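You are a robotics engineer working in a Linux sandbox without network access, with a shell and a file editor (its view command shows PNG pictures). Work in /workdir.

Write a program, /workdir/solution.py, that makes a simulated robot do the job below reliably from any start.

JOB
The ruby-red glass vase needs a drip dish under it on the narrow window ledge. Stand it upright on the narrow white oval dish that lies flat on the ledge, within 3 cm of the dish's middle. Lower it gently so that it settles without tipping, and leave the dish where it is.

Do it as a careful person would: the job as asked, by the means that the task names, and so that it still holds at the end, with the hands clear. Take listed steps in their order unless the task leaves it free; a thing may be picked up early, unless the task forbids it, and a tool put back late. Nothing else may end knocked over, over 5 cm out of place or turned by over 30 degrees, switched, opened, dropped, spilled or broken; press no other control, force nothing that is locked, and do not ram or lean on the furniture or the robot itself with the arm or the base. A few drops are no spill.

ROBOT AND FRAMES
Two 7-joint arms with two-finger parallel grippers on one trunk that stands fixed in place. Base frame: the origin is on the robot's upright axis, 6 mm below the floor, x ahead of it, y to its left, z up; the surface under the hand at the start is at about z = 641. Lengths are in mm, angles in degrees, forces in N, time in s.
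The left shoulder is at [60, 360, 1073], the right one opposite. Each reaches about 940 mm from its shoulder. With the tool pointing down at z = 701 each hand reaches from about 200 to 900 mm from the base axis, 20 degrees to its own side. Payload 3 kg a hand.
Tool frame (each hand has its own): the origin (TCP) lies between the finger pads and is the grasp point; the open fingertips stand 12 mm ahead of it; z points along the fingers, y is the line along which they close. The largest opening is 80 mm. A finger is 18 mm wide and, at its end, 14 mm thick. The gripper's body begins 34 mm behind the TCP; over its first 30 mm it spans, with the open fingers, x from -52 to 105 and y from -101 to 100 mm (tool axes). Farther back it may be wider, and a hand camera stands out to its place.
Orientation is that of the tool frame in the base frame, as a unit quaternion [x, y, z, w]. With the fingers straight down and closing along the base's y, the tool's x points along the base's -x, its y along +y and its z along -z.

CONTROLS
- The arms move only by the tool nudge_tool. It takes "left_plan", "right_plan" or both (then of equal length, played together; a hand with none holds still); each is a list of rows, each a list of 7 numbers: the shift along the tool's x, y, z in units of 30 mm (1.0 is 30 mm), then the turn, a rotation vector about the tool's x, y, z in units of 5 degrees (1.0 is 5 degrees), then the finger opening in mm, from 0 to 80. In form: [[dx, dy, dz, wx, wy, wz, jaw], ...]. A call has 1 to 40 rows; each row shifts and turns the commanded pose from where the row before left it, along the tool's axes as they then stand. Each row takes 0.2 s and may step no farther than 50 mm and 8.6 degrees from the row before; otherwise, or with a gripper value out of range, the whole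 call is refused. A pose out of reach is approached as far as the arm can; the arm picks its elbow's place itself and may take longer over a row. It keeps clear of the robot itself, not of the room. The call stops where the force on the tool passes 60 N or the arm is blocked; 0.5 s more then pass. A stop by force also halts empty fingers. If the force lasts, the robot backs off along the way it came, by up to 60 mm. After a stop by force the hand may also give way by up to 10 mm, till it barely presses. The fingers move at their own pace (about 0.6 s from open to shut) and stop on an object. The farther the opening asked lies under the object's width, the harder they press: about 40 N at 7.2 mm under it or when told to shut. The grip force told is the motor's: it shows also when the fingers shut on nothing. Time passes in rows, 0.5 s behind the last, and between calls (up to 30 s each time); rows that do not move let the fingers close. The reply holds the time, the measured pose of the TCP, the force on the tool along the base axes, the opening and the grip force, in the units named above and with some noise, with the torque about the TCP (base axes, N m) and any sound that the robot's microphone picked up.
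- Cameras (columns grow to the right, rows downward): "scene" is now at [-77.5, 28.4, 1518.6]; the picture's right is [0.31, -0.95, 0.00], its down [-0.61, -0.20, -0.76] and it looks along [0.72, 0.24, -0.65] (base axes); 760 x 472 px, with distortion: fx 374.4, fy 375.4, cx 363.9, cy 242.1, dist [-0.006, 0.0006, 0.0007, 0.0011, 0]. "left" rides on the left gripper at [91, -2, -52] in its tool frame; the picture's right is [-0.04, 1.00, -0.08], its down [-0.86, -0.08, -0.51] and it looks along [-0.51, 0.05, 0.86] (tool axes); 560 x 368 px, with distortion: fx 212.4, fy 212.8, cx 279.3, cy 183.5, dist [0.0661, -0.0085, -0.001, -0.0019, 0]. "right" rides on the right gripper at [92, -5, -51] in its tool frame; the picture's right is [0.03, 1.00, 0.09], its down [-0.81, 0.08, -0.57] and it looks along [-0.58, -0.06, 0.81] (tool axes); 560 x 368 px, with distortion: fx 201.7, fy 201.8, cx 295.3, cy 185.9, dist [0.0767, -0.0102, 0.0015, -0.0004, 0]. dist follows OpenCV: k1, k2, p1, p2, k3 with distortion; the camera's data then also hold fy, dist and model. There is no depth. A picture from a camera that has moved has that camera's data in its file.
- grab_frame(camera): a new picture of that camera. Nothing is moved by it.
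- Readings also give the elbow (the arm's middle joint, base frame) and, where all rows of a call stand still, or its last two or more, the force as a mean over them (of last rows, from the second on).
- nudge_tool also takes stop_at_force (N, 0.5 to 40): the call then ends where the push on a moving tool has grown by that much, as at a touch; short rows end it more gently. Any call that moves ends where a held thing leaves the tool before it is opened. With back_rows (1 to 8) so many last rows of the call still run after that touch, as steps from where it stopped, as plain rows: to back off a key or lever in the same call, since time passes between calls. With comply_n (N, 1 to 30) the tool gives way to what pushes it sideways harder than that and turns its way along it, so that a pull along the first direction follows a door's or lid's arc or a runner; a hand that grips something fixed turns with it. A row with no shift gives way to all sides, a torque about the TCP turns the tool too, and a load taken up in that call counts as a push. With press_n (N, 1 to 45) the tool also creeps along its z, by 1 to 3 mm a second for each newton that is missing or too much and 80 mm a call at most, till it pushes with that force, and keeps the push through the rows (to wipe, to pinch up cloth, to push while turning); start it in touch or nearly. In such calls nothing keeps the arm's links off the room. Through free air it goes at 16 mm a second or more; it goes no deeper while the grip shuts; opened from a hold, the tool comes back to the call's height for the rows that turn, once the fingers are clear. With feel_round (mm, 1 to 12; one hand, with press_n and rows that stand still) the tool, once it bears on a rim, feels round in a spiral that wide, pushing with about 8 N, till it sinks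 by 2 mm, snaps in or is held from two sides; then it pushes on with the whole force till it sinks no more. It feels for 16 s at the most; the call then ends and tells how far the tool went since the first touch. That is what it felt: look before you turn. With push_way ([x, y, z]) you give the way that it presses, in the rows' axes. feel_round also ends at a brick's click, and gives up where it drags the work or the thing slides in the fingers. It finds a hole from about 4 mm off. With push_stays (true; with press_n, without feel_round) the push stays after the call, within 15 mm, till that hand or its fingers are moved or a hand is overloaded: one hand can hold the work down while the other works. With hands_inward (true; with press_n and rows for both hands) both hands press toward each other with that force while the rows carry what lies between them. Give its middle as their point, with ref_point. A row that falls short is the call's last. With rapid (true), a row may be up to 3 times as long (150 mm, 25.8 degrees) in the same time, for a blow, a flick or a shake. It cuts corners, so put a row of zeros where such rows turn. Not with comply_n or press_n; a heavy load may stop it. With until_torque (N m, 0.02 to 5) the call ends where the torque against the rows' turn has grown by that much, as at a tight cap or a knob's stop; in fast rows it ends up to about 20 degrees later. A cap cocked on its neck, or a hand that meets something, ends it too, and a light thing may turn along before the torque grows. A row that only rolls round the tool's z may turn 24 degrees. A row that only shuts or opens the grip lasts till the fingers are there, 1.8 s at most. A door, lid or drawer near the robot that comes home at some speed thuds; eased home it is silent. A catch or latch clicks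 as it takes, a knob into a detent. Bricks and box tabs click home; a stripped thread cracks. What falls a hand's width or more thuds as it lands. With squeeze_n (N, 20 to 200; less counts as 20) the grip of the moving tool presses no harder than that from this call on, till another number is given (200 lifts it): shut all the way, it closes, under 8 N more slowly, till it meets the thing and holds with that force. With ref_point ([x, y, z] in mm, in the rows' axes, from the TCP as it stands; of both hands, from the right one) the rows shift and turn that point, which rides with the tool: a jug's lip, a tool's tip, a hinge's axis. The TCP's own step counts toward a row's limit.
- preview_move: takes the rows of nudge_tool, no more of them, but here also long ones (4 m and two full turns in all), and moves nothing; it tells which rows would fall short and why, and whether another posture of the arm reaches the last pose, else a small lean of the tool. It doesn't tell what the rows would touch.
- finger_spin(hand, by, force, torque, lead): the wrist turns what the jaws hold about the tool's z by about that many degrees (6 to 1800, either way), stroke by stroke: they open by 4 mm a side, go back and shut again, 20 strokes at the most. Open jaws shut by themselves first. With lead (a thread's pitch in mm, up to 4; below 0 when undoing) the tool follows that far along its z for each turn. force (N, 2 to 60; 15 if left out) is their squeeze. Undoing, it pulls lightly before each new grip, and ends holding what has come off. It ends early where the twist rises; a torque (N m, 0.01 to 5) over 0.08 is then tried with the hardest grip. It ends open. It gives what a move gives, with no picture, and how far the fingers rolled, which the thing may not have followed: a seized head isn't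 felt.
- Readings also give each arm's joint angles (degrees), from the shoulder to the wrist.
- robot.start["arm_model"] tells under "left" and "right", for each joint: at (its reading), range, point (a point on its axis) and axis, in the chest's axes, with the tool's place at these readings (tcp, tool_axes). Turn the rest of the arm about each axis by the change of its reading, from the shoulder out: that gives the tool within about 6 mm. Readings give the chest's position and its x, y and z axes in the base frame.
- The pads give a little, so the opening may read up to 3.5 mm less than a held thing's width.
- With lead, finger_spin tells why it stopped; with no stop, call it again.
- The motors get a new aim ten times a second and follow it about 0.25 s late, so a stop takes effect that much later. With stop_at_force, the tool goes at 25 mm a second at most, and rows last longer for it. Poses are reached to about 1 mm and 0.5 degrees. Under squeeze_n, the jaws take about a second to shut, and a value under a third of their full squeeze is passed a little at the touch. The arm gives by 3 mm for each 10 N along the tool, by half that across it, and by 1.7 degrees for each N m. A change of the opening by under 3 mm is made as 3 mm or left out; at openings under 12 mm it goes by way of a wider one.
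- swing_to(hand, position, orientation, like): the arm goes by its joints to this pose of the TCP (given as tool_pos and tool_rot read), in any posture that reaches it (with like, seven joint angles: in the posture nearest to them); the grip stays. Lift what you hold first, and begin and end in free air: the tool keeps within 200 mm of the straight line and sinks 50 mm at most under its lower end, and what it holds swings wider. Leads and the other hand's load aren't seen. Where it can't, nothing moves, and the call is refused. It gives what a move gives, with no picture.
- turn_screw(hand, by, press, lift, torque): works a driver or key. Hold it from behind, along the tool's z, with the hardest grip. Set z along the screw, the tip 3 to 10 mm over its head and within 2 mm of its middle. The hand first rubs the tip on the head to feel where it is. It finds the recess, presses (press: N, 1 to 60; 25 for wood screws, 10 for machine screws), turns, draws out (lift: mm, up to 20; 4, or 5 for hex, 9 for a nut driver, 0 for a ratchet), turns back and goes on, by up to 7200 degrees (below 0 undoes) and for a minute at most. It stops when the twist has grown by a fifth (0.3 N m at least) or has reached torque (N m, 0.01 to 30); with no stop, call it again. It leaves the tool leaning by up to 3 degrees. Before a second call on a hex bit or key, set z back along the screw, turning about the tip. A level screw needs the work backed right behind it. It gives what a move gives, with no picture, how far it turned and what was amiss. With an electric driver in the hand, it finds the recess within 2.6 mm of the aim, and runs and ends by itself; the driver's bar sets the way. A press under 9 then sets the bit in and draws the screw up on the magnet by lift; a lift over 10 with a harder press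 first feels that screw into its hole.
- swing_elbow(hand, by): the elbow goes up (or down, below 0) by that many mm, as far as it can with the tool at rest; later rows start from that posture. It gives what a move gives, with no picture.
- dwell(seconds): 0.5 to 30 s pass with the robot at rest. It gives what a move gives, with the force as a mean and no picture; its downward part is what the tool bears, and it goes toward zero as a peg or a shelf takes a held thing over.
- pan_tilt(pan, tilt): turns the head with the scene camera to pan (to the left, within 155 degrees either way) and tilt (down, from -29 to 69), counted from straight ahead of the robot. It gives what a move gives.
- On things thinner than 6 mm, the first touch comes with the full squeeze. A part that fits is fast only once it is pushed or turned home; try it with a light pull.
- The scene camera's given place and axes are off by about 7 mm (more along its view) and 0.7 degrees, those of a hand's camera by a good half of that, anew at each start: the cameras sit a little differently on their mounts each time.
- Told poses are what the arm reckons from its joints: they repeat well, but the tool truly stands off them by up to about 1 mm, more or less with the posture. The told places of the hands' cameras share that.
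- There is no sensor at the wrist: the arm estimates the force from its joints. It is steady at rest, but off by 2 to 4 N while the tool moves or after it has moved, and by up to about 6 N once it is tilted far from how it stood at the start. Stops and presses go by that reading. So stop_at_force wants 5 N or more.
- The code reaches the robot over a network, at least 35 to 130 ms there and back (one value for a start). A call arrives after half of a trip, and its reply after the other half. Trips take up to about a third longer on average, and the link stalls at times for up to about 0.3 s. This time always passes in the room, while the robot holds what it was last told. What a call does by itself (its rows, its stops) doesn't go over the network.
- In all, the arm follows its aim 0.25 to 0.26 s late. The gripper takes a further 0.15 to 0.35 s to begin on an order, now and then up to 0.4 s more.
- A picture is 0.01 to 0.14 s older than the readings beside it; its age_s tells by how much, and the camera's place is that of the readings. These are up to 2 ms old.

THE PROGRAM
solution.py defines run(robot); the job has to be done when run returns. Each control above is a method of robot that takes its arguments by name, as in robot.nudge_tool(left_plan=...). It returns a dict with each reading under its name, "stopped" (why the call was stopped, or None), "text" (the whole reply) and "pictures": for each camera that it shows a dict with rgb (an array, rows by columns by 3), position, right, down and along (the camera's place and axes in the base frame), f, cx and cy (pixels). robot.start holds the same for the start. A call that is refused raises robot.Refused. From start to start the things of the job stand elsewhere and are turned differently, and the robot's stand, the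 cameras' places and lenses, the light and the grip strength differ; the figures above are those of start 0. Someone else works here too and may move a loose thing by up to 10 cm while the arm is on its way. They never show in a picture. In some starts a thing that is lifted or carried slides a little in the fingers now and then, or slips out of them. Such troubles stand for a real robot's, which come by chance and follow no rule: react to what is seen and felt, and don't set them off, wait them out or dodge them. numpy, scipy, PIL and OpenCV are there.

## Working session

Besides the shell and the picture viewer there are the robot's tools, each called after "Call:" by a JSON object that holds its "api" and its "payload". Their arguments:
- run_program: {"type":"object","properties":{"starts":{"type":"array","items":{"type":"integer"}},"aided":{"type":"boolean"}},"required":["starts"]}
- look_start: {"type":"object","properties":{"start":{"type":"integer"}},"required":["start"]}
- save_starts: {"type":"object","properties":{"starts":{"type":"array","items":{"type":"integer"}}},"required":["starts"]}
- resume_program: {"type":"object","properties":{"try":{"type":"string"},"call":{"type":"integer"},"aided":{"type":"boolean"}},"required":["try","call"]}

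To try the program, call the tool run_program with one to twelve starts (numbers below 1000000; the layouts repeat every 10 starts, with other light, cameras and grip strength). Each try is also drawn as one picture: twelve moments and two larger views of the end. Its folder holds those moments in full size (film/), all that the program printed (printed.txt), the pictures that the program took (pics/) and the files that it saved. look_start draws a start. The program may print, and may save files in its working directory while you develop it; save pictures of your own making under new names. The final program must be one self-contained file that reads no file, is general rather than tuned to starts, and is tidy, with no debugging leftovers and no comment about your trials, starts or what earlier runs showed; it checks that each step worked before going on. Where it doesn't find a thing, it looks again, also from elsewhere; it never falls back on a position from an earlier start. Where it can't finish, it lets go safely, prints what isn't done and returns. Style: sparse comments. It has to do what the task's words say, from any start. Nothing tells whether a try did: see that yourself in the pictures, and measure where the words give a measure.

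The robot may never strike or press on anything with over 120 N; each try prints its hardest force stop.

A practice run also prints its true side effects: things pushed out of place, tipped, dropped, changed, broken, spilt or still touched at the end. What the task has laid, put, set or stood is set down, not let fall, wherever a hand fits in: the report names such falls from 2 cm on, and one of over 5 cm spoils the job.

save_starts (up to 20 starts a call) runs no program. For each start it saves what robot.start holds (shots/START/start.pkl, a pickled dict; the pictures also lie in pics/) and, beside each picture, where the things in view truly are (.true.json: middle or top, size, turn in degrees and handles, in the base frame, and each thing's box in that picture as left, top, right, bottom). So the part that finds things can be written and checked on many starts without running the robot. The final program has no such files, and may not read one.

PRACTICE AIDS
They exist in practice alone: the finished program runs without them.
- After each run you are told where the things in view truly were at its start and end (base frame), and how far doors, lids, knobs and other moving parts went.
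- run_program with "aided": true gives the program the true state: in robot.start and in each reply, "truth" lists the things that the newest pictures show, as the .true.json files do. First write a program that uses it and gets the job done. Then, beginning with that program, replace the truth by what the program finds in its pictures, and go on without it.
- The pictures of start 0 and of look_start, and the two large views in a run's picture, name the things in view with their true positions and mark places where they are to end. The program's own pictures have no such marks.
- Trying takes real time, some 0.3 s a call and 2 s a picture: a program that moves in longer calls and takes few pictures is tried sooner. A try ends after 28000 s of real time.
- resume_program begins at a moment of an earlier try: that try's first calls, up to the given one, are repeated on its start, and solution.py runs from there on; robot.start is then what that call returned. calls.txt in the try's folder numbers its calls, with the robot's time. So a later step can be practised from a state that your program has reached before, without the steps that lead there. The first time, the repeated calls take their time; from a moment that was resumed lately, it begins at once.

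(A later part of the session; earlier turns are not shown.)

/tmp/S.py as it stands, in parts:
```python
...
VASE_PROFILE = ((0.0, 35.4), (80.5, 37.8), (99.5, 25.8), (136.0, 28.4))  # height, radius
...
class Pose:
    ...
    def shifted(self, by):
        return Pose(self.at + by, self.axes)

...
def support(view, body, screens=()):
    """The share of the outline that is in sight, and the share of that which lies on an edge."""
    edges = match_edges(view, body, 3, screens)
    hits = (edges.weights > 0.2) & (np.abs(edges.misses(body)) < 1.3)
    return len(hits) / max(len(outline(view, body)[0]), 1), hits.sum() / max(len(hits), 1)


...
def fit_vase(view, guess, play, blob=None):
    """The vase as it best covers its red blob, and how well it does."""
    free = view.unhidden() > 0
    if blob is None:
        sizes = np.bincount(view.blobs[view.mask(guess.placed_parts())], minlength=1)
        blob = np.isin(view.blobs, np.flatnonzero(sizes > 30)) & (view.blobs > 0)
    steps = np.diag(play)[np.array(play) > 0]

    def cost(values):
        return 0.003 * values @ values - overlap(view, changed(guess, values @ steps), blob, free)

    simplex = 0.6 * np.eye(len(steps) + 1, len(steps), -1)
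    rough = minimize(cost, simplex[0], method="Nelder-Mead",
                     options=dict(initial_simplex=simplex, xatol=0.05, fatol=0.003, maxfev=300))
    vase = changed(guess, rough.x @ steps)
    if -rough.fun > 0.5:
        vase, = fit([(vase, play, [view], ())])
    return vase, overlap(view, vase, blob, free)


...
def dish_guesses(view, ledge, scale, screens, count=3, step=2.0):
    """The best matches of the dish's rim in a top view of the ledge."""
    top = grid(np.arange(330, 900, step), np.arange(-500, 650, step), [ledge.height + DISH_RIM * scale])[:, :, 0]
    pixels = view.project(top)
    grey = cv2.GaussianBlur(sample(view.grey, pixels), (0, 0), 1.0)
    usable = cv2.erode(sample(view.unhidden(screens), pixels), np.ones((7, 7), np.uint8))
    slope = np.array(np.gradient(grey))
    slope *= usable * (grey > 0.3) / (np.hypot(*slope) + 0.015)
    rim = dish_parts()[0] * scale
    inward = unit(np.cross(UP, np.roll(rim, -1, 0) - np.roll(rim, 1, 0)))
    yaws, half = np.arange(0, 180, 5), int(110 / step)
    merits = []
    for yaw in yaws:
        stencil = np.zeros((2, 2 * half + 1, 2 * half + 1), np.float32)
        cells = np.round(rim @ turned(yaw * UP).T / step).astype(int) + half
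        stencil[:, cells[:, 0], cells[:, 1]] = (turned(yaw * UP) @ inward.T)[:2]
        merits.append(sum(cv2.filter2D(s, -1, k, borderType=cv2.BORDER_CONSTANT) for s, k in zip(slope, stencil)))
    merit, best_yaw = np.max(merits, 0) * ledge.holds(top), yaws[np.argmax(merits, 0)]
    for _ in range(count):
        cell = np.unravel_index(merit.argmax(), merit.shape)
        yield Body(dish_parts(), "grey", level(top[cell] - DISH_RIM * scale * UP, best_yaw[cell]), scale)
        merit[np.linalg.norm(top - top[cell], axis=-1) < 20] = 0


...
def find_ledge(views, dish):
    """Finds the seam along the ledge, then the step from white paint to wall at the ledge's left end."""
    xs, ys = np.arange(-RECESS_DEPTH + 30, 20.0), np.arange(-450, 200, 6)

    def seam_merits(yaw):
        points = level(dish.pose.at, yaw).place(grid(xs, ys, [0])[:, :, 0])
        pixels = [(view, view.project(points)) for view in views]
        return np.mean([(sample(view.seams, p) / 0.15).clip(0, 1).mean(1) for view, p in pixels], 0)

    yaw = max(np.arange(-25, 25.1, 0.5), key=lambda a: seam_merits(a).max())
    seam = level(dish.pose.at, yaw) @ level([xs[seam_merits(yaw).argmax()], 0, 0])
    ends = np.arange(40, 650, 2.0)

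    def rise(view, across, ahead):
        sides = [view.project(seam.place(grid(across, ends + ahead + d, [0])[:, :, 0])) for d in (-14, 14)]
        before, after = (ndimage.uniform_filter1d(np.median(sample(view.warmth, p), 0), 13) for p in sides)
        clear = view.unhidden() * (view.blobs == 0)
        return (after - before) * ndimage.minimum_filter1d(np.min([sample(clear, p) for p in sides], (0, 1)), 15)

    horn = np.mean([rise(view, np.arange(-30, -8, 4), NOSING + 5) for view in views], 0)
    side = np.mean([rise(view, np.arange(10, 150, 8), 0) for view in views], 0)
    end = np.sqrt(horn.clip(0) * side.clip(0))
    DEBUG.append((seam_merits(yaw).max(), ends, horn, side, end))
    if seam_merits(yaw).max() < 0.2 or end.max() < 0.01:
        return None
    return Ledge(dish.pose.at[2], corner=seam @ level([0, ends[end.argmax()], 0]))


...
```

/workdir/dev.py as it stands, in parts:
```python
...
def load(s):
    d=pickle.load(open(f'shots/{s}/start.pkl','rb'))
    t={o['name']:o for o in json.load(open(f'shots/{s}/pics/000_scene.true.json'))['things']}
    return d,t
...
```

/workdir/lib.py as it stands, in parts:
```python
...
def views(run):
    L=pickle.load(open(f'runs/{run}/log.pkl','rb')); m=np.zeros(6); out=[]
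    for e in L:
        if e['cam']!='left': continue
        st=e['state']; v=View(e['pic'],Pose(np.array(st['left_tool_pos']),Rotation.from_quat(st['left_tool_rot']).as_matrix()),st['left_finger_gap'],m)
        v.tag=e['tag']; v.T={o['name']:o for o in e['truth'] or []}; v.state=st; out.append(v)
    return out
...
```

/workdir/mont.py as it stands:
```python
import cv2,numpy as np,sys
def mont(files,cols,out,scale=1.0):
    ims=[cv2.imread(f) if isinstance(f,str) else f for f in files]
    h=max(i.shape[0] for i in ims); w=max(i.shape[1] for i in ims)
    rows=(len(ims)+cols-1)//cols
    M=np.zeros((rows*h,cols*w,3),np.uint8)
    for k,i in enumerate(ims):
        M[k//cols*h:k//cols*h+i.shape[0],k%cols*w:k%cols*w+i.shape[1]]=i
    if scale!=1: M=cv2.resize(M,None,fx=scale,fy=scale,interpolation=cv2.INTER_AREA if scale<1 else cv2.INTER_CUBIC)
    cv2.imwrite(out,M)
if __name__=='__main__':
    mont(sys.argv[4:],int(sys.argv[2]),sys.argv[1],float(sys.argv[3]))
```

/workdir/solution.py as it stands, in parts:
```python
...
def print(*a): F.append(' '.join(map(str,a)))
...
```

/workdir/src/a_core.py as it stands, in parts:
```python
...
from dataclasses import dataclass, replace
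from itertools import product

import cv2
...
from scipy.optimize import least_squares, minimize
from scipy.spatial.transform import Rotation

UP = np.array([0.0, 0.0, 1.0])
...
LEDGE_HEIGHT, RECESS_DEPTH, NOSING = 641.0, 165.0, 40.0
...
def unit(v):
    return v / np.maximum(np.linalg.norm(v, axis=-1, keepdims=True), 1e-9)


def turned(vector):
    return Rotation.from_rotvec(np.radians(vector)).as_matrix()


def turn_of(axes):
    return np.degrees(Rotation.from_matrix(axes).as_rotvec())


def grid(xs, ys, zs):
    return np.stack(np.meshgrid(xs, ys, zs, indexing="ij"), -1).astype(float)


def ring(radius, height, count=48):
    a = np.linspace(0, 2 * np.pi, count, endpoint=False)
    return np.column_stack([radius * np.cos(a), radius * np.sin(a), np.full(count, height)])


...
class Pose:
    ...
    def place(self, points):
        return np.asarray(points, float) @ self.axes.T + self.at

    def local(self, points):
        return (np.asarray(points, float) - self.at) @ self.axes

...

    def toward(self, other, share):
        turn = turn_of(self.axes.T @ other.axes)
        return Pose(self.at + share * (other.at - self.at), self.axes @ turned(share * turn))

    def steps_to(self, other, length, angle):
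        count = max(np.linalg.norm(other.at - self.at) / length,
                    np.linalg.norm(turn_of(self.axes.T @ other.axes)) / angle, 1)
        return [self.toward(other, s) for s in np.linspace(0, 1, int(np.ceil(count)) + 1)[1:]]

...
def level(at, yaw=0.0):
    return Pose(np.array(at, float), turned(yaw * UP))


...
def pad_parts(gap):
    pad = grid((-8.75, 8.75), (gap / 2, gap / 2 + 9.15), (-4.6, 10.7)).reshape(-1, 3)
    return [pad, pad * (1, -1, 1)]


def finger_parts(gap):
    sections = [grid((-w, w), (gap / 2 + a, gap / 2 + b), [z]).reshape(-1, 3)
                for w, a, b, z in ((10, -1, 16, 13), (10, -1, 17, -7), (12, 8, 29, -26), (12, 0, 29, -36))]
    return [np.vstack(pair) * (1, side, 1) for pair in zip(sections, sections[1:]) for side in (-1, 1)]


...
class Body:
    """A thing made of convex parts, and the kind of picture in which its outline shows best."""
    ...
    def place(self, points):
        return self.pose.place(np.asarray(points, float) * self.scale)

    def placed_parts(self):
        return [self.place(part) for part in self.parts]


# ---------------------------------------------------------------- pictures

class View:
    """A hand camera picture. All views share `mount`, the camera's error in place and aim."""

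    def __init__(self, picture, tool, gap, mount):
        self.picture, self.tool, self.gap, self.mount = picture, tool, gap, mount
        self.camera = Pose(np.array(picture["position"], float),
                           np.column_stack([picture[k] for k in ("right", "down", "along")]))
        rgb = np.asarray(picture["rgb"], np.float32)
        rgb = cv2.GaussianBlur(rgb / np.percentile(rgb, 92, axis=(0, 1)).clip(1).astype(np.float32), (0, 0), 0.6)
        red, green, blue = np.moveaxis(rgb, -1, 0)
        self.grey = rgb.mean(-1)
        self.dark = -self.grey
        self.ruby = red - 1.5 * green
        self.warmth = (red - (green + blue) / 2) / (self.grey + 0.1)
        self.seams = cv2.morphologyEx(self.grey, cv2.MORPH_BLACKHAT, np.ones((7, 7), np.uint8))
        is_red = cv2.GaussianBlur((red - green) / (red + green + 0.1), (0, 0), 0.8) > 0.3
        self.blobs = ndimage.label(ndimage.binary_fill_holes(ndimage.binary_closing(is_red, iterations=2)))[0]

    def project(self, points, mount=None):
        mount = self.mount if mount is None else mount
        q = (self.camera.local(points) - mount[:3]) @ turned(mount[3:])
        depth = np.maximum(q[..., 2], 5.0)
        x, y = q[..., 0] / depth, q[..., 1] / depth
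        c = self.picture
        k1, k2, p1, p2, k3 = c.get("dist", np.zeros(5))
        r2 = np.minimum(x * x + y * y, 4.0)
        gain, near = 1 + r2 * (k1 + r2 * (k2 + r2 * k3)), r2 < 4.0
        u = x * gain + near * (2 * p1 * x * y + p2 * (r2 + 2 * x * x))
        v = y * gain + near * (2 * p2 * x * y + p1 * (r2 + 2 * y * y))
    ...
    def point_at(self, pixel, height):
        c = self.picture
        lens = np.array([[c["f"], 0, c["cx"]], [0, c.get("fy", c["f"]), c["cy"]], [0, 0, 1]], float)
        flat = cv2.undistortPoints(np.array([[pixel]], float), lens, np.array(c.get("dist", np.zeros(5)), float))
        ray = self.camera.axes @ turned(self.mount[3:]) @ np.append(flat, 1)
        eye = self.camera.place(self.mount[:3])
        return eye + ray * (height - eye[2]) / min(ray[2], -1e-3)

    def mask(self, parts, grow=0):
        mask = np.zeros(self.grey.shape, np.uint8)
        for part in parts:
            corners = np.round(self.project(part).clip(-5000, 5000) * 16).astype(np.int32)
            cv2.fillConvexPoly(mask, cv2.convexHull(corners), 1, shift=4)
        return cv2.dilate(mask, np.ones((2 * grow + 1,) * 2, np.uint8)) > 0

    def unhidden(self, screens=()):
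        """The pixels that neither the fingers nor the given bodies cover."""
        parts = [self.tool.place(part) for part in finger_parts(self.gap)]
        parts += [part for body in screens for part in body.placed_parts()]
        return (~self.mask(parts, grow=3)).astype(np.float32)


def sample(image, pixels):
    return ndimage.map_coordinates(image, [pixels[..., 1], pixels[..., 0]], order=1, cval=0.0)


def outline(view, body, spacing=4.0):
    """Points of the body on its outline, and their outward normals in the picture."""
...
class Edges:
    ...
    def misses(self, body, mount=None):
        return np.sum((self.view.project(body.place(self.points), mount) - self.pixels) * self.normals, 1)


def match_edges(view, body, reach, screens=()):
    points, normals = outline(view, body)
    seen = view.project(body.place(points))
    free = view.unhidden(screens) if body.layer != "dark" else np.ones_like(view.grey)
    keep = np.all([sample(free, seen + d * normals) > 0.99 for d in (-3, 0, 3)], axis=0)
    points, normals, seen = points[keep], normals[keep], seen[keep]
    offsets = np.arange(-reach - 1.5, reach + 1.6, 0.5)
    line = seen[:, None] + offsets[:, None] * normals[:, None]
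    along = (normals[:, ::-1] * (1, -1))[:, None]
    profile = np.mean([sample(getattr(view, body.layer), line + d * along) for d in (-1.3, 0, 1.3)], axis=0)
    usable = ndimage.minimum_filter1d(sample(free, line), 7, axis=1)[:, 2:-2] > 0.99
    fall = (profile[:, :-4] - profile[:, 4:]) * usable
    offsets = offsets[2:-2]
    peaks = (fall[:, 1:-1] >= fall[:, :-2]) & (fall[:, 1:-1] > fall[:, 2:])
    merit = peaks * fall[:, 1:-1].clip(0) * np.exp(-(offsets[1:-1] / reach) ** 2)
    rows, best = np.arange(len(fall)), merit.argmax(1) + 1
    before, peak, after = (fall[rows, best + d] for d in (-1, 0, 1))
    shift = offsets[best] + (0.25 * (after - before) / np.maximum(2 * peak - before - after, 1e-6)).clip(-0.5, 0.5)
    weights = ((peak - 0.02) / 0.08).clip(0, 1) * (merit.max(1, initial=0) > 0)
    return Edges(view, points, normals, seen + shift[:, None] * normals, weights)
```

View /workdir/v/a.jpg

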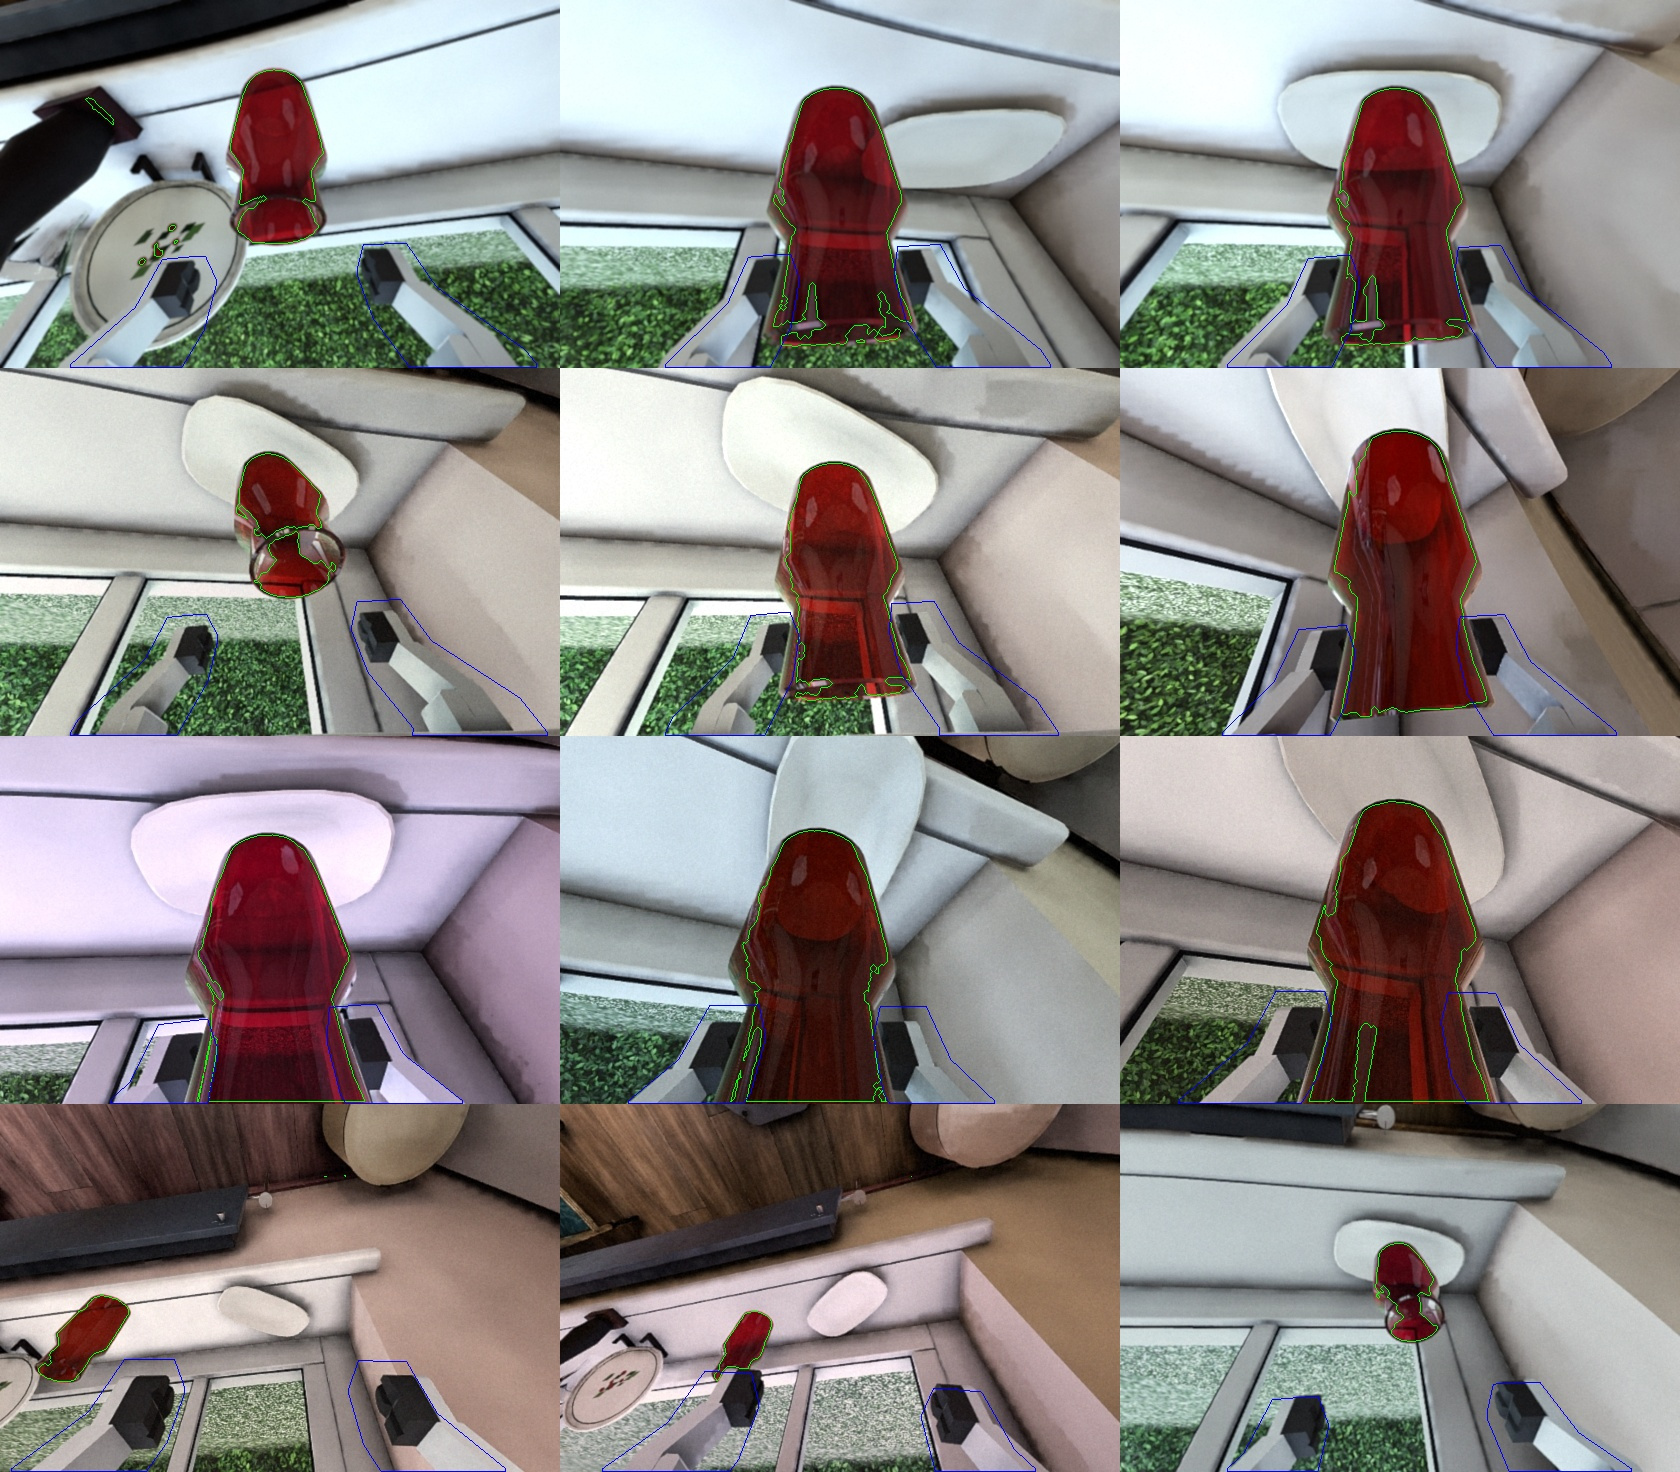

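```bash
cd /workdir && rm src/c_obst.py && python3 - <<'E'
s=open('src/a_core.py').read()
s=s.replace("from itertools import product\n","")
s=s.replace("from scipy.spatial.transform import Rotation\n","from scipy.spatial.distance import cdist\nfrom scipy.spatial.transform import Rotation\n")
s=s.replace("""        self.blobs = ndimage.label(ndimage.binary_fill_holes(ndimage.binary_closing(is_red, iterations=2)))[0]
""","""        is_red = ndimage.binary_opening(is_red).astype(np.uint8)
        is_red = cv2.morphologyEx(is_red, cv2.MORPH_CLOSE, cv2.getStructuringElement(cv2.MORPH_ELLIPSE, (11, 11)))
        self.blobs = ndimage.label(ndimage.binary_fill_holes(is_red))[0]
        self.blobs[np.bincount(self.blobs.ravel())[self.blobs] < 300] = 0
""")
a=s.index("    def unhidden"); b=s.index("def sample")
s=s[:a]+'''    def unhidden(self, layer="grey"):
        """Where a thing can show: the pads hide the vase, and both hide all else."""
        hidden = np.zeros(self.grey.shape, bool)
        if layer != "dark":
            hidden |= self.mask([self.tool.place(part) for part in finger_parts(self.gap)], grow=3)
        if layer == "grey":
            hidden |= cv2.dilate((self.blobs > 0).astype(np.uint8), np.ones((11, 11), np.uint8)) > 0
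        return (~hidden).astype(np.float32)


'''+s[b:]
s=s.replace("def match_edges(view, body, reach, screens=()):","def match_edges(view, body, reach):")
s=s.replace("""    free = view.unhidden(screens) if body.layer != "dark" else np.ones_like(view.grey)
""","""    free = view.unhidden(body.layer)
""")
s=s.replace('''    def placed_parts(self):
        return [self.place(part) for part in self.parts]
''','''    def placed_parts(self):
        return [self.place(part) for part in self.parts]

    def posed(self, pose):
        return replace(self, pose=pose)

    def changed(self, change):
        middle = self.place(np.vstack(self.parts).mean(0))
        turn = turned(change[3:6])
        pose = Pose(middle + change[:3] + turn @ (self.pose.at - middle), turn @ self.pose.axes)
        return replace(self, pose=pose, scale=self.scale * (1 + change[6] / 100))


@dataclass
class Ledge:
    """`corner` is where the recess's left side meets the wall's face; x runs into the recess, y to the left."""
    height: float
    doubt: float = 0.0
    corner: Pose = None
    ornaments: tuple = ()  # balls: x, y, z, radius

    def holds(self, points, margin=20):
        if self.corner is None:
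            return (np.abs(points[..., 0] - 620) < 220 + margin) & (np.abs(points[..., 1] - 50) < 480 + margin)
        x, y, _ = np.moveaxis(self.corner.local(points), -1, 0)
        return (x > -NOSING - margin) & (x < RECESS_DEPTH + margin) & (y < margin) & (y > -900 - margin)

    def clearance(self, balls):
        x, y, z = self.corner.local(balls[:, :3]).T
        to_side = np.hypot(np.minimum(x, 0), np.minimum(y, 0)) - np.minimum(x, y).clip(0)
        ornaments = np.reshape(self.ornaments, (-1, 4))
        to_ornaments = (cdist(balls[:, :3], ornaments[:, :3]) - ornaments[:, 3]).min(1, initial=np.inf)
        return (np.min([RECESS_DEPTH - x, to_side, z, to_ornaments], 0) - balls[:, 3]).min()
''')
s=s.replace('''    def toward(self, other, share):''','''    def distance_to(self, other):
        return np.linalg.norm(other.at - self.at)

    def angle_to(self, other):
        return np.linalg.norm(turn_of(self.axes.T @ other.axes))

    def toward(self, other, share):''')
s=s.replace('''        count = max(np.linalg.norm(other.at - self.at) / length,
                    np.linalg.norm(turn_of(self.axes.T @ other.axes)) / angle, 1)
''','''        count = max(self.distance_to(other) / length, self.angle_to(other) / angle, 1)
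''')
open('src/a_core.py','w').write(s)
E
cat > src/b_find.py <<'E'


# ---------------------------------------------------------------- fitting

MOUNT_PLAY = (3, 3, 6, 0.35, 0.35, 0.35)
EDGE_BIAS = {"ruby": -0.44, "grey": 0.17, "dark": 0.0}  # pixels


def play(shift=0.0, rise=0.0, tilt=0.0, yaw=0.0, percent=0.0):
    """How far a fit may be expected to change a body."""
    return np.array([shift, shift, rise, tilt, tilt, yaw, percent], float)


def fit(subjects, reaches=(6, 4, 2.5), calibrate=False):
    """Brings outlines onto picture edges. A subject is (body, play, views)."""
    mount = subjects[0][2][0].mount
    spread = np.concatenate([s[1] for s in subjects] + [np.multiply(MOUNT_PLAY, calibrate)])
    state, free = np.append(np.zeros(7 * len(subjects)), mount), spread > 0

    def bodies():
        return [s[0].changed(state[7 * i:7 * i + 7]) for i, s in enumerate(subjects)]

    def costs(values, matches):
        state[free] = values * spread[free]
        moved = bodies()
        foot_heights = [body.pose.at[2] for body, s in zip(moved, subjects) if s[1].any()]
        parts = [values, np.diff(foot_heights) / 0.3]
        for body, matched in zip(moved, matches):
            for edges in matched:
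                miss = edges.misses(body, state[-6:]) + EDGE_BIAS[body.layer]
                parts.append(edges.weights * miss / (1 + miss ** 2) ** 0.35)
        return np.concatenate(parts)

    for reach in reaches:
        matches = [[match_edges(view, body, reach) for view in s[2]] for body, s in zip(bodies(), subjects)]
        solved = least_squares(costs, state[free] / spread[free], args=(matches,), method="lm", ftol=1e-4)
        state[free] = solved.x * spread[free]
        mount[:] = state[-6:]
    return bodies()


def support(view, body):
    """The share of the outline that is in sight, and the share of that which lies on an edge."""
    edges = match_edges(view, body, 3)
    hits = (edges.weights > 0.2) & (np.abs(edges.misses(body) + EDGE_BIAS[body.layer]) < 1.4)
    return len(hits) / max(len(outline(view, body)[0]), 1), hits.sum() / max(len(hits), 1)


def pads_subject(view):
    return Body(pad_parts(view.gap), "dark", view.tool), play(), [view]


def calibrate_on_pads(views):
    trials = grid(np.arange(-10, 11), np.arange(-10, 11), np.arange(-18, 19, 2)).reshape(-1, 3)
    merit = np.zeros(len(trials))
    for view in views:
        pads = pads_subject(view)[0]
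        points, normals = outline(view, pads, spacing=7)
        seen = view.project(pads.place(points) - (trials @ view.camera.axes.T)[:, None], np.zeros(6))
        contrast = sample(view.grey, seen + 3 * normals) - sample(view.grey, seen - 3 * normals)
        merit += contrast.clip(-0.3, 0.3).mean(1)
    views[0].mount[:] = np.append(trials[merit.argmax()], np.zeros(3))
    fit([pads_subject(view) for view in views], (4, 3), calibrate=True)


# ---------------------------------------------------------------- finding things

def fit_vase(view, guess, leeway, blob):
    """The vase as it best covers the red blob, and the share that the two have in common."""
    free = view.unhidden("ruby") > 0
    steps = np.diag(leeway)[leeway > 0]

    def overlap(vase):
        shape = view.mask(vase.placed_parts()) & free
        return np.count_nonzero(shape & blob) / max(np.count_nonzero(shape | (blob & free)), 1)

    simplex = 0.6 * np.eye(len(steps) + 1, len(steps), -1)
    rough = minimize(lambda values: 0.003 * values @ values - overlap(guess.changed(values @ steps)), simplex[0],
                     method="Nelder-Mead", options=dict(initial_simplex=simplex, xatol=0.05, fatol=0.003))
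    vase = guess.changed(rough.x @ steps)
    if overlap(vase) > 0.5:
        vase, = fit([(vase, leeway, [view])])
    return vase, overlap(vase)


def red_blobs(view, ledge, above):
    """Each red blob over the ledge, and where its middle lies if that is so far above the ledge."""
    for label in np.unique(view.blobs)[1:]:
        blob = view.blobs == label
        middle = view.point_at(ndimage.center_of_mass(blob)[::-1], ledge.height + above)
        if ledge.holds(middle, margin=80):
            yield blob, middle


def find_vase(view, ledge, like):
    best, best_merit = None, 0.65
    for blob, middle in red_blobs(view, ledge, 70):
        vase, merit = fit_vase(view, like.posed(level(middle - 70 * UP)), play(25, ledge.doubt), blob)
        if merit > best_merit and support(view, vase)[0] > 0.5 and ledge.holds(vase.pose.at):
            best, best_merit = vase, merit
    return best


def fit_dish(view, guess, ledge, in_sight):
    if support(view, guess)[0] < in_sight:
        return None
    dish, = fit([(guess, play(10, ledge.doubt, yaw=6), [view])])
    seen, hit = support(view, dish)
    return dish if seen > in_sight and hit > 0.7 else None


def dish_guesses(view, ledge, like, count=3, step=2.0):
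    """The best matches of the dish's rim in a top view of the ledge."""
    rim = like.parts[0] * like.scale
    feet = grid(np.arange(330, 900, step), np.arange(-500, 650, step), [ledge.height])[:, :, 0]
    pixels = view.project(feet + rim[0] * UP)
    grey = cv2.GaussianBlur(sample(view.grey, pixels), (0, 0), 1.0)
    usable = cv2.erode(sample(view.unhidden(), pixels), np.ones((7, 7), np.uint8))
    slope = np.array(np.gradient(grey))
    slope *= usable * (grey > 0.3) / (np.hypot(*slope) + 0.015)
    inward = unit(np.cross(UP, np.roll(rim, -1, 0) - np.roll(rim, 1, 0)))
    yaws, half = np.arange(0, 180, 5), int(120 / step)
    merits = []
    for turn in turned(np.outer(yaws, UP)):
        stencil = np.zeros((2, 2 * half + 1, 2 * half + 1), np.float32)
        cells = np.round(rim @ turn.T / step).astype(int) + half
        stencil[:, cells[:, 0], cells[:, 1]] = (turn @ inward.T)[:2]
        merits.append(sum(cv2.filter2D(s, -1, k, borderType=cv2.BORDER_CONSTANT) for s, k in zip(slope, stencil)))
    merit, best_yaw = np.max(merits, 0) * ledge.holds(feet), yaws[np.argmax(merits, 0)]
    for _ in range(count):
        cell = np.unravel_index(merit.argmax(), merit.shape)
        yield like.posed(level(feet[cell], best_yaw[cell]))
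        merit[np.linalg.norm(feet - feet[cell], axis=-1) < 20] = 0


def find_dish(view, ledge, like):
    fits = (fit_dish(view, guess, ledge, 0.55) for guess in dish_guesses(view, ledge, like))
    return next(filter(None, fits), None)


def find_corner(views, dish):
    """Finds the seam along the ledge, then the step from white paint to wall at the ledge's left end."""
    depths, ends = np.arange(30 - RECESS_DEPTH, 20), np.arange(40, 650, 2.0)

    def seam_merits(yaw):
        points = level(dish.pose.at, yaw).place(grid(depths, np.arange(-450, 200, 6), [0])[:, :, 0])
        return np.mean([(sample(view.seams, view.project(points)) / 0.15).clip(0, 1).mean(1) for view in views], 0)

    def warming(view, across, beyond):
        sides = [view.project(seam.place(grid(across, ends + beyond + d, [0])[:, :, 0])) for d in (-14, 14)]
        before, after = (ndimage.uniform_filter1d(np.median(sample(view.warmth, p), 0), 13) for p in sides)
        shown = np.min([sample(view.unhidden(), p) for p in sides], (0, 1))
        return (after - before) * ndimage.minimum_filter1d(shown, 15)

    yaw = max(np.arange(-25, 25.1, 0.5), key=lambda a: seam_merits(a).max())
    seam = level(dish.pose.at, yaw) @ level([depths[seam_merits(yaw).argmax()], 0, 0])
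    at_horn = np.mean([warming(view, np.arange(-30, -8, 4), NOSING + 5) for view in views], 0)
    at_side = np.mean([warming(view, np.arange(10, 150, 8), 0) for view in views], 0)
    merit = np.sqrt(at_horn.clip(0) * at_side.clip(0))
    if seam_merits(yaw).max() < 0.3 or merit.max() < 0.015:
        return None
    return seam @ level([0, ends[merit.argmax()], 0])


def evidence(views, layers, points):
    """The mean of the layers over each row of points; a row that is hardly seen counts for less."""
    total, count = 0.0, 0.0
    for view, layer in zip(views, layers):
        pixels = view.project(points)
        shown = sample(view.unhidden(), pixels)
        total, count = total + (shown * sample(layer, pixels)).sum(-1), count + shown.sum(-1)
    return total / np.maximum(count, 1.5 * points.shape[-2])


def find_candlestick(views, corner):
    darkness = [((0.4 - view.grey) / 0.2).clip(0, 1) for view in views]
    feet = corner.place(grid(np.arange(-NOSING, RECESS_DEPTH, 5), np.arange(-950, -30, 5), [0]).reshape(-1, 3))
    stem = np.vstack([ring(9 if height > 10 else 24, height, 6) for height in range(5, 210, 25)])
    merit = evidence(views, darkness, feet[:, None] + stem)
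    if merit.max() < 0.6:
        return []
    foot = feet[merit > 0.97 * merit.max()].mean(0)
    return [(*foot + height * UP, 34) for height in range(10, 260, 15)]


def find_show_plate(views, corner):
    """The plate on its easel is found by the dark ring on it."""
    lines = [cv2.GaussianBlur((view.seams / 0.2).clip(0, 1) * (view.warmth > 0), (0, 0), 1.0) for view in views]
    feet = corner.place(grid(np.arange(30, RECESS_DEPTH, 4), np.arange(-950, -90, 4), [0]).reshape(-1, 3))
    stands = [Pose(92 * UP, corner.axes @ turned(yaw * UP) @ turned([0, -76, 0])) for yaw in range(-24, 25, 8)]
    merit = np.array([evidence(views, lines, feet[:, None] + stand.place(ring(75, 0, 32)))
                      - evidence(views, lines, feet[:, None] + stand.place(ring(58, 0, 16))) for stand in stands])
    if merit.max() < 0.25:
        return []
    stand, foot = np.unravel_index(merit.argmax(), merit.shape)
    disc = np.vstack([ring(radius, 0, radius // 2) for radius in (80, 60, 40, 20)])
    return [(*point + feet[foot], 12) for point in stands[stand].place(disc)]
E
cat > t5.py <<'E'
from lib import *
R=pickle.load(open('survey.pkl','rb')); M=pickle.load(open('mounts2.pkl','rb'))
for s in range(20,30):
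    r=f'004_start{s}'; VS=views(r); m,a0,d0,L=R[s]; VS[0].mount[:]=M[r]
    a,d=bodies(VS[1]); L=Ledge(a.pose.at[2]-.8,0,L.corner)
    print(s,end=' ')
    for v in VS:
        if v.tag in('far','near','at','shut','off','end'):
            x=find_vase(v,L,a); T=v.T['ruby vase']
            if x is None: print(v.tag,None,T['tilt'],end=' | '); continue
            blob=v.blobs==np.bincount(v.blobs[v.mask(x.placed_parts())])[1:].argmax()+1
            y,mer=fit_vase(v,x,play(10,5,8),blob)
            print(v.tag,T['tilt'],np.round((x.pose.at-T['centre'])[:2],1),'%.2f %.2f free %.2f iou %.2f tilt %.1f z %.1f'%(*support(v,x),support(v,y)[1],mer,y.pose.tilt,y.pose.at[2]-T['foot_top_z'][0]),end=' | ' if v.tag not in ('at',) else '\n     ')
    print()
E
time python3 t5.py
```

```text
20 far 0 [-0.1 -0.1] 1.00 0.84 free 0.87 iou 0.80 tilt 0.1 z -1.9 | near 0 [-0.1 -0.6] 1.00 0.89 free 0.88 iou 0.87 tilt 0.0 z -1.4 | at 0 [3.2 0.5] 0.86 0.67 free 0.86 iou 0.88 tilt 2.1 z -0.4
     shut 0 [-0.4 -1. ] 0.60 0.90 free 0.92 iou 0.91 tilt 0.1 z -0.7 | off 0 [-0.1 -0.9] 1.00 0.81 free 0.80 iou 0.79 tilt 0.2 z -1.0 | 
21 far 0 [ 1.  -1.5] 1.00 0.84 free 0.85 iou 0.81 tilt 0.5 z -1.7 | near 0 [ 0.2 -0.9] 1.00 0.86 free 0.87 iou 0.87 tilt 0.1 z -0.8 | at 0 [-0.2 -0.8] 1.00 0.78 free 0.63 iou 0.89 tilt 2.8 z -1.8
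     shut 0 [ 0.1 -0.8] 0.75 0.74 free 0.90 iou 0.89 tilt 0.0 z -0.3 | off 0 [ 2.6 -0.1] 1.00 0.71 free 0.85 iou 0.85 tilt 0.5 z -1.5 | end 0 [ 4.2 -0. ] 1.00 0.87 free 0.93 iou 0.83 tilt 0.2 z -3.5 | 
22 far 0 [-0.2  1.1] 1.00 0.83 free 0.84 iou 0.82 tilt 0.1 z -1.3 | near 0 [0.1 0.7] 1.00 0.94 free 0.94 iou 0.87 tilt 0.0 z -0.3 | at 0 [0.  0.7] 0.77 0.88 free 0.84 iou 0.92 tilt 2.1 z -0.2
     shut 0 [-0.1  1.1] 0.53 0.85 free 0.81 iou 0.95 tilt 0.6 z -2.2 | off 13 [11.6  6.7] 1.00 0.39 free 0.55 iou 0.74 tilt 7.6 z -6.6 | end 13 [18.9  2.4] 1.00 0.46 free 0.73 iou 0.77 tilt 5.2 z -7.0 | 
23 far 0 [0. 1.] 1.00 0.85 free 0.85 iou 0.80 tilt 0.3 z -1.0 | near 0 [0.2 0.5] 1.00 0.83 free 0.84 iou 0.86 tilt 0.9 z -1.4 | at 0 [0.2 0.3] 1.00 0.85 free 0.65 iou 0.88 tilt 5.9 z -2.4
     shut 0 [0.3 0.4] 0.75 0.81 free 0.87 iou 0.88 tilt 0.3 z 0.0 | off 13 [13.5  4.4] 1.00 0.35 free 0.55 iou 0.76 tilt 9.5 z -4.4 | end 13 [9.2 2.3] 1.00 0.46 free 0.85 iou 0.70 tilt 12.9 z 8.8 | 
24 far 0 [0. 0.] 1.00 0.87 free 0.89 iou 0.79 tilt 0.4 z -0.6 | near 0 [-2.  26.3] 0.99 0.82 free 0.93 iou 0.87 tilt 0.2 z -1.8 | near 0 [-0.6  0.5] 1.00 0.81 free 0.82 iou 0.87 tilt 0.4 z -1.3 | near 0 [-0.8 -0.4] 1.00 0.81 free 0.82 iou 0.86 tilt 0.2 z -1.4 | at 0 [0.1 0.2] 0.82 0.81 free 0.61 iou 0.88 tilt 2.6 z -5.6
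     shut 0 [-0.1  0.5] 0.58 0.80 free 0.84 iou 0.87 tilt 0.9 z -0.3 | off 0 [1.7 1.6] 1.00 0.66 free 0.86 iou 0.84 tilt 0.4 z -0.6 | end 0 [2.9 1.5] 1.00 0.75 free 0.89 iou 0.83 tilt 0.3 z -1.9 | 
25 far 0 [0.5 0.4] 1.00 0.86 free 0.84 iou 0.88 tilt 0.4 z -3.4 | near 0 [-0.3  0.6] 1.00 0.86 free 0.87 iou 0.90 tilt 0.9 z -1.8 | at 0 [0.1 0.4] 1.00 0.73 free 0.78 iou 0.93 tilt 2.9 z -2.5
     shut 0 [-0.   0.7] 0.73 0.76 free 0.82 iou 0.94 tilt 0.3 z -2.5 | off 0 [1.2 1.9] 1.00 0.74 free 0.88 iou 0.89 tilt 0.1 z -1.7 | end 0 [2.6 2.8] 1.00 0.84 free 0.99 iou 0.86 tilt 0.5 z -2.8 | 
26 far 0 [-0.2  1.4] 1.00 0.90 free 0.90 iou 0.79 tilt 0.3 z -0.2 | near 0 [0.  0.8] 1.00 0.85 free 0.83 iou 0.88 tilt 0.5 z -1.0 | at 0 [-0.1  0.7] 0.73 0.93 free 0.73 iou 0.94 tilt 4.7 z -1.4
     shut 0 [-0.5  0.7] 0.54 0.87 free 0.81 iou 0.96 tilt 1.7 z -7.6 | off 0 [2.1 1.3] 1.00 0.57 free 0.82 iou 0.86 tilt 0.2 z -1.2 | end 0 [3.  1.5] 1.00 0.73 free 0.93 iou 0.84 tilt 0.3 z -1.0 | 
27 far 0 [0.3 0.6] 1.00 0.87 free 0.90 iou 0.79 tilt 0.6 z 0.7 | near 0 [-0.3 -0.6] 0.89 0.95 free 0.96 iou 0.86 tilt 0.6 z -0.2 | near 0 [0.2 0. ] 0.98 0.96 free 0.97 iou 0.86 tilt 0.5 z 0.3 | near 0 [ 0.3 -0.2] 1.00 0.90 free 0.92 iou 0.86 tilt 0.3 z 0.3 | at 0 [ 0.1 -0.2] 0.75 0.81 free 0.76 iou 0.88 tilt 3.0 z -1.8
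     shut 0 [0.2 0.3] 0.54 0.80 free 0.85 iou 0.92 tilt 0.3 z -2.5 | off 0 [1.1 0.8] 1.00 0.61 free 0.92 iou 0.83 tilt 0.4 z -0.2 | end 0 [2.6 1.1] 1.00 0.77 free 0.96 iou 0.82 tilt 0.3 z -0.4 | 
28 far 0 [0.1 0.2] 1.00 0.90 free 0.90 iou 0.81 tilt 0.5 z -0.0 | near 0 [0.3 0.7] 0.86 0.90 free 0.89 iou 0.90 tilt 0.6 z -1.1 | near 0 [-0.1  0. ] 1.00 0.79 free 0.81 iou 0.86 tilt 0.4 z -0.9 | at 0 [0.1 0.2] 0.78 0.90 free 0.78 iou 0.84 tilt 2.8 z -0.2
     shut 0 [ 0.1 -0.2] 0.56 0.86 free 0.88 iou 0.85 tilt 0.1 z -0.7 | off 3 [ 3.3 -0.5] 1.00 0.51 free 0.56 iou 0.80 tilt 3.7 z -1.9 | end 3 [6.9 2.4] 1.00 0.42 free 0.88 iou 0.78 tilt 2.9 z 2.6 | 
29 far 0 [-0.6 -0.7] 1.00 0.92 free 0.87 iou 0.84 tilt 0.1 z -1.7 | near 0 [-0.6 -1.2] 0.80 0.70 free 0.50 iou 0.83 tilt 8.5 z -1.8 | near 0 [-0.8 -0.4] 1.00 0.77 free 0.72 iou 0.87 tilt 2.0 z -2.0 | near 0 [-0.8 -0.5] 1.00 0.84 free 0.84 iou 0.88 tilt 0.3 z -0.8 | at 0 [-0.7 -0.6] 0.77 0.86 free 0.81 iou 0.93 tilt 3.0 z -1.5
     shut 0 [-0.6  0.3] 0.55 0.88 free 0.89 iou 0.94 tilt 0.2 z -1.8 | off 0 [ 1.3 -0.2] 1.00 0.69 free 0.94 iou 0.87 tilt 0.6 z -0.4 | end 0 [2.6 0.7] 1.00 0.81 free 0.93 iou 0.85 tilt 0.8 z -0.5 | 
real	0m7.723s
user	0m7.760s
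sys	0m0.140s
```

```bash
cd /workdir && cat > t6.py <<'E'
from lib import *
M=pickle.load(open('mounts2.pkl','rb'))
D={}
for s in range(20,30):
    r=f'004_start{s}'; VS=views(r); VS[0].mount[:]=M[r]
    for v in VS:
        if v.tag in('survey','far','near','at','shut') and 'sandwich dish' in v.T and 'ruby vase' in v.T:
            a,d=bodies(v); a=a.posed(a.pose.shifted(-.8*UP))
            blob=v.blobs==np.bincount(v.blobs[v.mask(a.placed_parts())],minlength=2)[1:].argmax()+1
            D.setdefault(v.tag,[]).append((v,a,blob,v.unhidden('ruby')>0))
def iou(x,items):
    o=[]
    for v,a,blob,free in items:
        rings=[ring(r-dr,h+dh) for (h,r),dr,dh in zip(VASE_PROFILE,x[:4],(x[4],0,0,-x[5]))]
        sh=v.mask([a.place(np.vstack(p)) for p in zip(rings,rings[1:])])&free
        o.append((sh&blob).sum()/(sh|(blob&free)).sum())
    return np.array(o)
for tag,items in D.items():
    x0=np.array([2,3,3,3,1,2.])
    r=minimize(lambda x:-iou(x,items).mean(),x0,method='Nelder-Mead',options=dict(initial_simplex=x0+1.5*np.eye(7,6,-1),xatol=.2,fatol=.001))
    print(tag,r.x,-r.fun,iou(r.x,items).min())
E
time python3 t6.py
```

```text
survey [ 3.8   4.91  3.31  5.8   0.18 -1.21] 0.93903835619462 0.8909716908951798
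far [ 1.47  4.32 20.98  8.34  1.2  -5.81] 0.9143579516825804 0.900410151243271
near [ 0.68  3.89  1.94  5.02  1.92 -1.44] 0.9027581612767346 0.4182277135645011
at [0.61 2.94 2.19 3.69 1.06 0.97] 0.9270396196313844 0.8836034882002266
shut [1.01 2.89 2.5  4.88 0.45 0.77] 0.9377389759560757 0.8844062580148756
real	0m5.560s
user	0m5.393s
sys	0m0.372s
```

```bash
cd /workdir && python3 - <<'E'
s=open('src/b_find.py').read()
s=s.replace("shape = view.mask(vase.placed_parts()) & free","shape = view.mask([vase.place(part * RED_CORE) for part in vase.parts]) & free")
s=s.replace("""EDGE_BIAS = {""","""RED_CORE = (0.9, 0.9, 1.0)  # the glass looks clear along the vase's outline
EDGE_BIAS = {""")
s=s.replace("""        vase, = fit([(vase, leeway, [view])])
    return vase, overlap(vase)""","""        fits = [fit([(start, leeway, [view])])[0] for start in (vase, guess)]
        vase = max(fits, key=lambda body: support(view, body)[1] + overlap(body))
    return vase, overlap(vase)""")
s=s.replace("best, best_merit = None, 0.65","best, best_merit = None, 0.7")
open('src/b_find.py','w').write(s)
E
time python3 t5.py
```

```text
20 far 0 [-0.1 -0.1] 1.00 0.84 free 0.85 iou 0.84 tilt 0.1 z -1.5 | near 0 [-0.  -0.5] 1.00 0.89 free 0.89 iou 0.92 tilt 0.5 z -1.1 | at 0 [-0.  -0.6] 0.87 0.84 free 0.90 iou 0.91 tilt 0.3 z -0.5
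     shut 0 [-0.4 -1. ] 0.60 0.90 free 0.92 iou 0.93 tilt 0.1 z -0.7 | off 0 [-0.1 -0.9] 1.00 0.81 free 0.81 iou 0.84 tilt 0.2 z -0.9 | 
21 far 0 [ 1.  -1.5] 1.00 0.84 free 0.85 iou 0.88 tilt 0.5 z -1.5 | near 0 [ 0.2 -0.9] 1.00 0.86 free 0.87 iou 0.92 tilt 0.1 z -0.7 | at 0 [-0.2 -0.8] 1.00 0.78 free 0.93 iou 0.90 tilt 0.3 z -0.5
     shut 0 [ 0.1 -0.8] 0.75 0.74 free 0.90 iou 0.90 tilt 0.0 z -0.3 | off 0 [ 2.6 -0.1] 1.00 0.71 free 0.85 iou 0.90 tilt 0.5 z -1.5 | end 0 [ 4.2 -0. ] 1.00 0.88 free 0.91 iou 0.92 tilt 0.3 z -3.1 | 
22 far 0 [-0.2  1.1] 1.00 0.83 free 0.85 iou 0.86 tilt 0.3 z -0.9 | near 0 [0.1 0.7] 1.00 0.94 free 0.94 iou 0.92 tilt 0.0 z -0.3 | at 0 [0.  0.7] 0.77 0.88 free 0.89 iou 0.94 tilt 0.2 z -0.1
     shut 0 [-0.1  1. ] 0.53 0.84 free 0.88 iou 0.94 tilt 2.0 z 0.3 | off 13 [11.6  6.7] 1.00 0.39 free 0.51 iou 0.76 tilt 4.8 z -2.6 | end 13 [8.3 1.7] 1.00 0.49 free 0.89 iou 0.80 tilt 13.1 z 10.5 | 
23 far 0 [0. 1.] 1.00 0.85 free 0.85 iou 0.86 tilt 0.4 z -0.7 | near 0 [0.2 0.5] 1.00 0.83 free 0.84 iou 0.91 tilt 0.5 z -1.2 | at 0 [0.2 0.3] 1.00 0.84 free 0.86 iou 0.88 tilt 0.2 z -0.1
     shut 0 [0.3 0.4] 0.75 0.81 free 0.87 iou 0.91 tilt 0.3 z -0.0 | off 13 [13.7  4.6] 1.00 0.33 free 0.61 iou 0.78 tilt 8.1 z 0.3 | end 13 [9.2 2.2] 1.00 0.47 free 0.86 iou 0.78 tilt 13.1 z 9.5 | 
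24 far 0 [0. 0.] 1.00 0.87 free 0.88 iou 0.85 tilt 0.5 z -0.4 | near 0 [-2.  26.3] 0.99 0.82 free 0.93 iou 0.92 tilt 0.2 z -1.8 | near 0 [-0.6  0.5] 1.00 0.81 free 0.82 iou 0.92 tilt 0.3 z -1.3 | near 0 [-0.8 -0.4] 1.00 0.81 free 0.82 iou 0.92 tilt 0.2 z -1.4 | at 0 [0.1 0.2] 0.82 0.81 free 0.80 iou 0.90 tilt 1.0 z -0.4
     shut 0 [-0.1  0.5] 0.58 0.81 free 0.84 iou 0.89 tilt 0.9 z -0.3 | off 0 [1.7 1.6] 1.00 0.66 free 0.86 iou 0.90 tilt 0.4 z -0.6 | end 0 [2.9 1.5] 1.00 0.75 free 0.89 iou 0.91 tilt 0.5 z -1.5 | 
25 far 0 [0.5 0.4] 1.00 0.86 free 0.85 iou 0.90 tilt 0.3 z -3.2 | near 0 [-0.3  0.6] 1.00 0.86 free 0.89 iou 0.93 tilt 0.3 z -1.7 | at 0 [0.1 0.4] 1.00 0.72 free 0.85 iou 0.93 tilt 0.8 z -2.6
     shut 0 [-0.   0.7] 0.73 0.76 free 0.82 iou 0.94 tilt 0.3 z -2.5 | off 0 [1.2 1.9] 1.00 0.74 free 0.88 iou 0.93 tilt 0.1 z -1.7 | end 0 [2.6 2.8] 1.00 0.84 free 0.99 iou 0.92 tilt 0.4 z -2.6 | 
26 far 0 [-0.2  1.4] 1.00 0.90 free 0.90 iou 0.84 tilt 0.4 z -0.0 | near 0 [0.  0.8] 1.00 0.85 free 0.85 iou 0.91 tilt 0.4 z -0.9 | at 0 [-0.1  0.7] 0.73 0.93 free 0.92 iou 0.93 tilt 0.3 z -0.4
     shut 0 [-0.5  0.7] 0.54 0.87 free 0.88 iou 0.95 tilt 0.1 z -1.7 | off 0 [2.1 1.3] 1.00 0.56 free 0.86 iou 0.89 tilt 0.3 z -1.0 | end 0 [3.  1.5] 1.00 0.73 free 0.92 iou 0.91 tilt 0.3 z -0.9 | 
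27 far 0 [0.3 0.6] 1.00 0.87 free 0.88 iou 0.87 tilt 0.6 z 0.8 | near 0 [-0.3 -0.6] 0.89 0.95 free 0.96 iou 0.93 tilt 0.6 z -0.1 | near 0 [0.2 0. ] 0.98 0.96 free 0.97 iou 0.93 tilt 0.5 z 0.3 | near 0 [ 0.3 -0.2] 1.00 0.90 free 0.91 iou 0.92 tilt 0.3 z 0.3 | at 0 [ 0.1 -0.2] 0.75 0.81 free 0.83 iou 0.90 tilt 0.9 z -0.3
     shut 0 [0.2 0.3] 0.54 0.80 free 0.85 iou 0.94 tilt 0.3 z -2.4 | off 0 [1.1 0.8] 1.00 0.60 free 0.92 iou 0.90 tilt 0.4 z -0.2 | end 0 [2.6 1.1] 1.00 0.77 free 0.96 iou 0.91 tilt 0.3 z -0.1 | 
28 far 0 [0.1 0.2] 1.00 0.90 free 0.90 iou 0.87 tilt 0.5 z 0.1 | near 0 [0.3 0.7] 0.86 0.90 free 0.90 iou 0.94 tilt 0.6 z -1.0 | near 0 [-0.1  0. ] 1.00 0.79 free 0.82 iou 0.91 tilt 0.3 z -0.9 | at 0 [0.1 0.2] 0.78 0.90 free 0.92 iou 0.87 tilt 0.2 z -0.9
     shut 0 [ 0.1 -0.2] 0.56 0.86 free 0.88 iou 0.87 tilt 0.1 z -0.7 | off 3 [ 3.3 -0.4] 1.00 0.51 free 0.80 iou 0.82 tilt 2.7 z 2.3 | end 3 [7.9 3.6] 1.00 0.56 free 0.88 iou 0.86 tilt 2.9 z 2.7 | 
29 far 0 [-0.6 -0.7] 1.00 0.92 free 0.89 iou 0.87 tilt 0.3 z -1.4 | near 0 [-0.6 -1.2] 0.80 0.70 free 0.76 iou 0.84 tilt 0.2 z -0.8 | near 0 [-0.8 -0.4] 1.00 0.77 free 0.77 iou 0.88 tilt 0.1 z -0.8 | near 0 [-0.8 -0.5] 1.00 0.84 free 0.84 iou 0.92 tilt 0.3 z -0.8 | at 0 [-0.7 -0.6] 0.77 0.86 free 0.91 iou 0.94 tilt 0.4 z -0.7
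     shut 0 [-0.6  0.3] 0.55 0.88 free 0.88 iou 0.94 tilt 0.4 z -0.3 | off 0 [ 1.3 -0.2] 1.00 0.69 free 0.94 iou 0.93 tilt 0.6 z -0.4 | end 0 [2.6 0.7] 1.00 0.81 free 0.93 iou 0.93 tilt 0.9 z -0.4 | 
real	0m7.989s
user	0m8.091s
sys	0m0.092s
```

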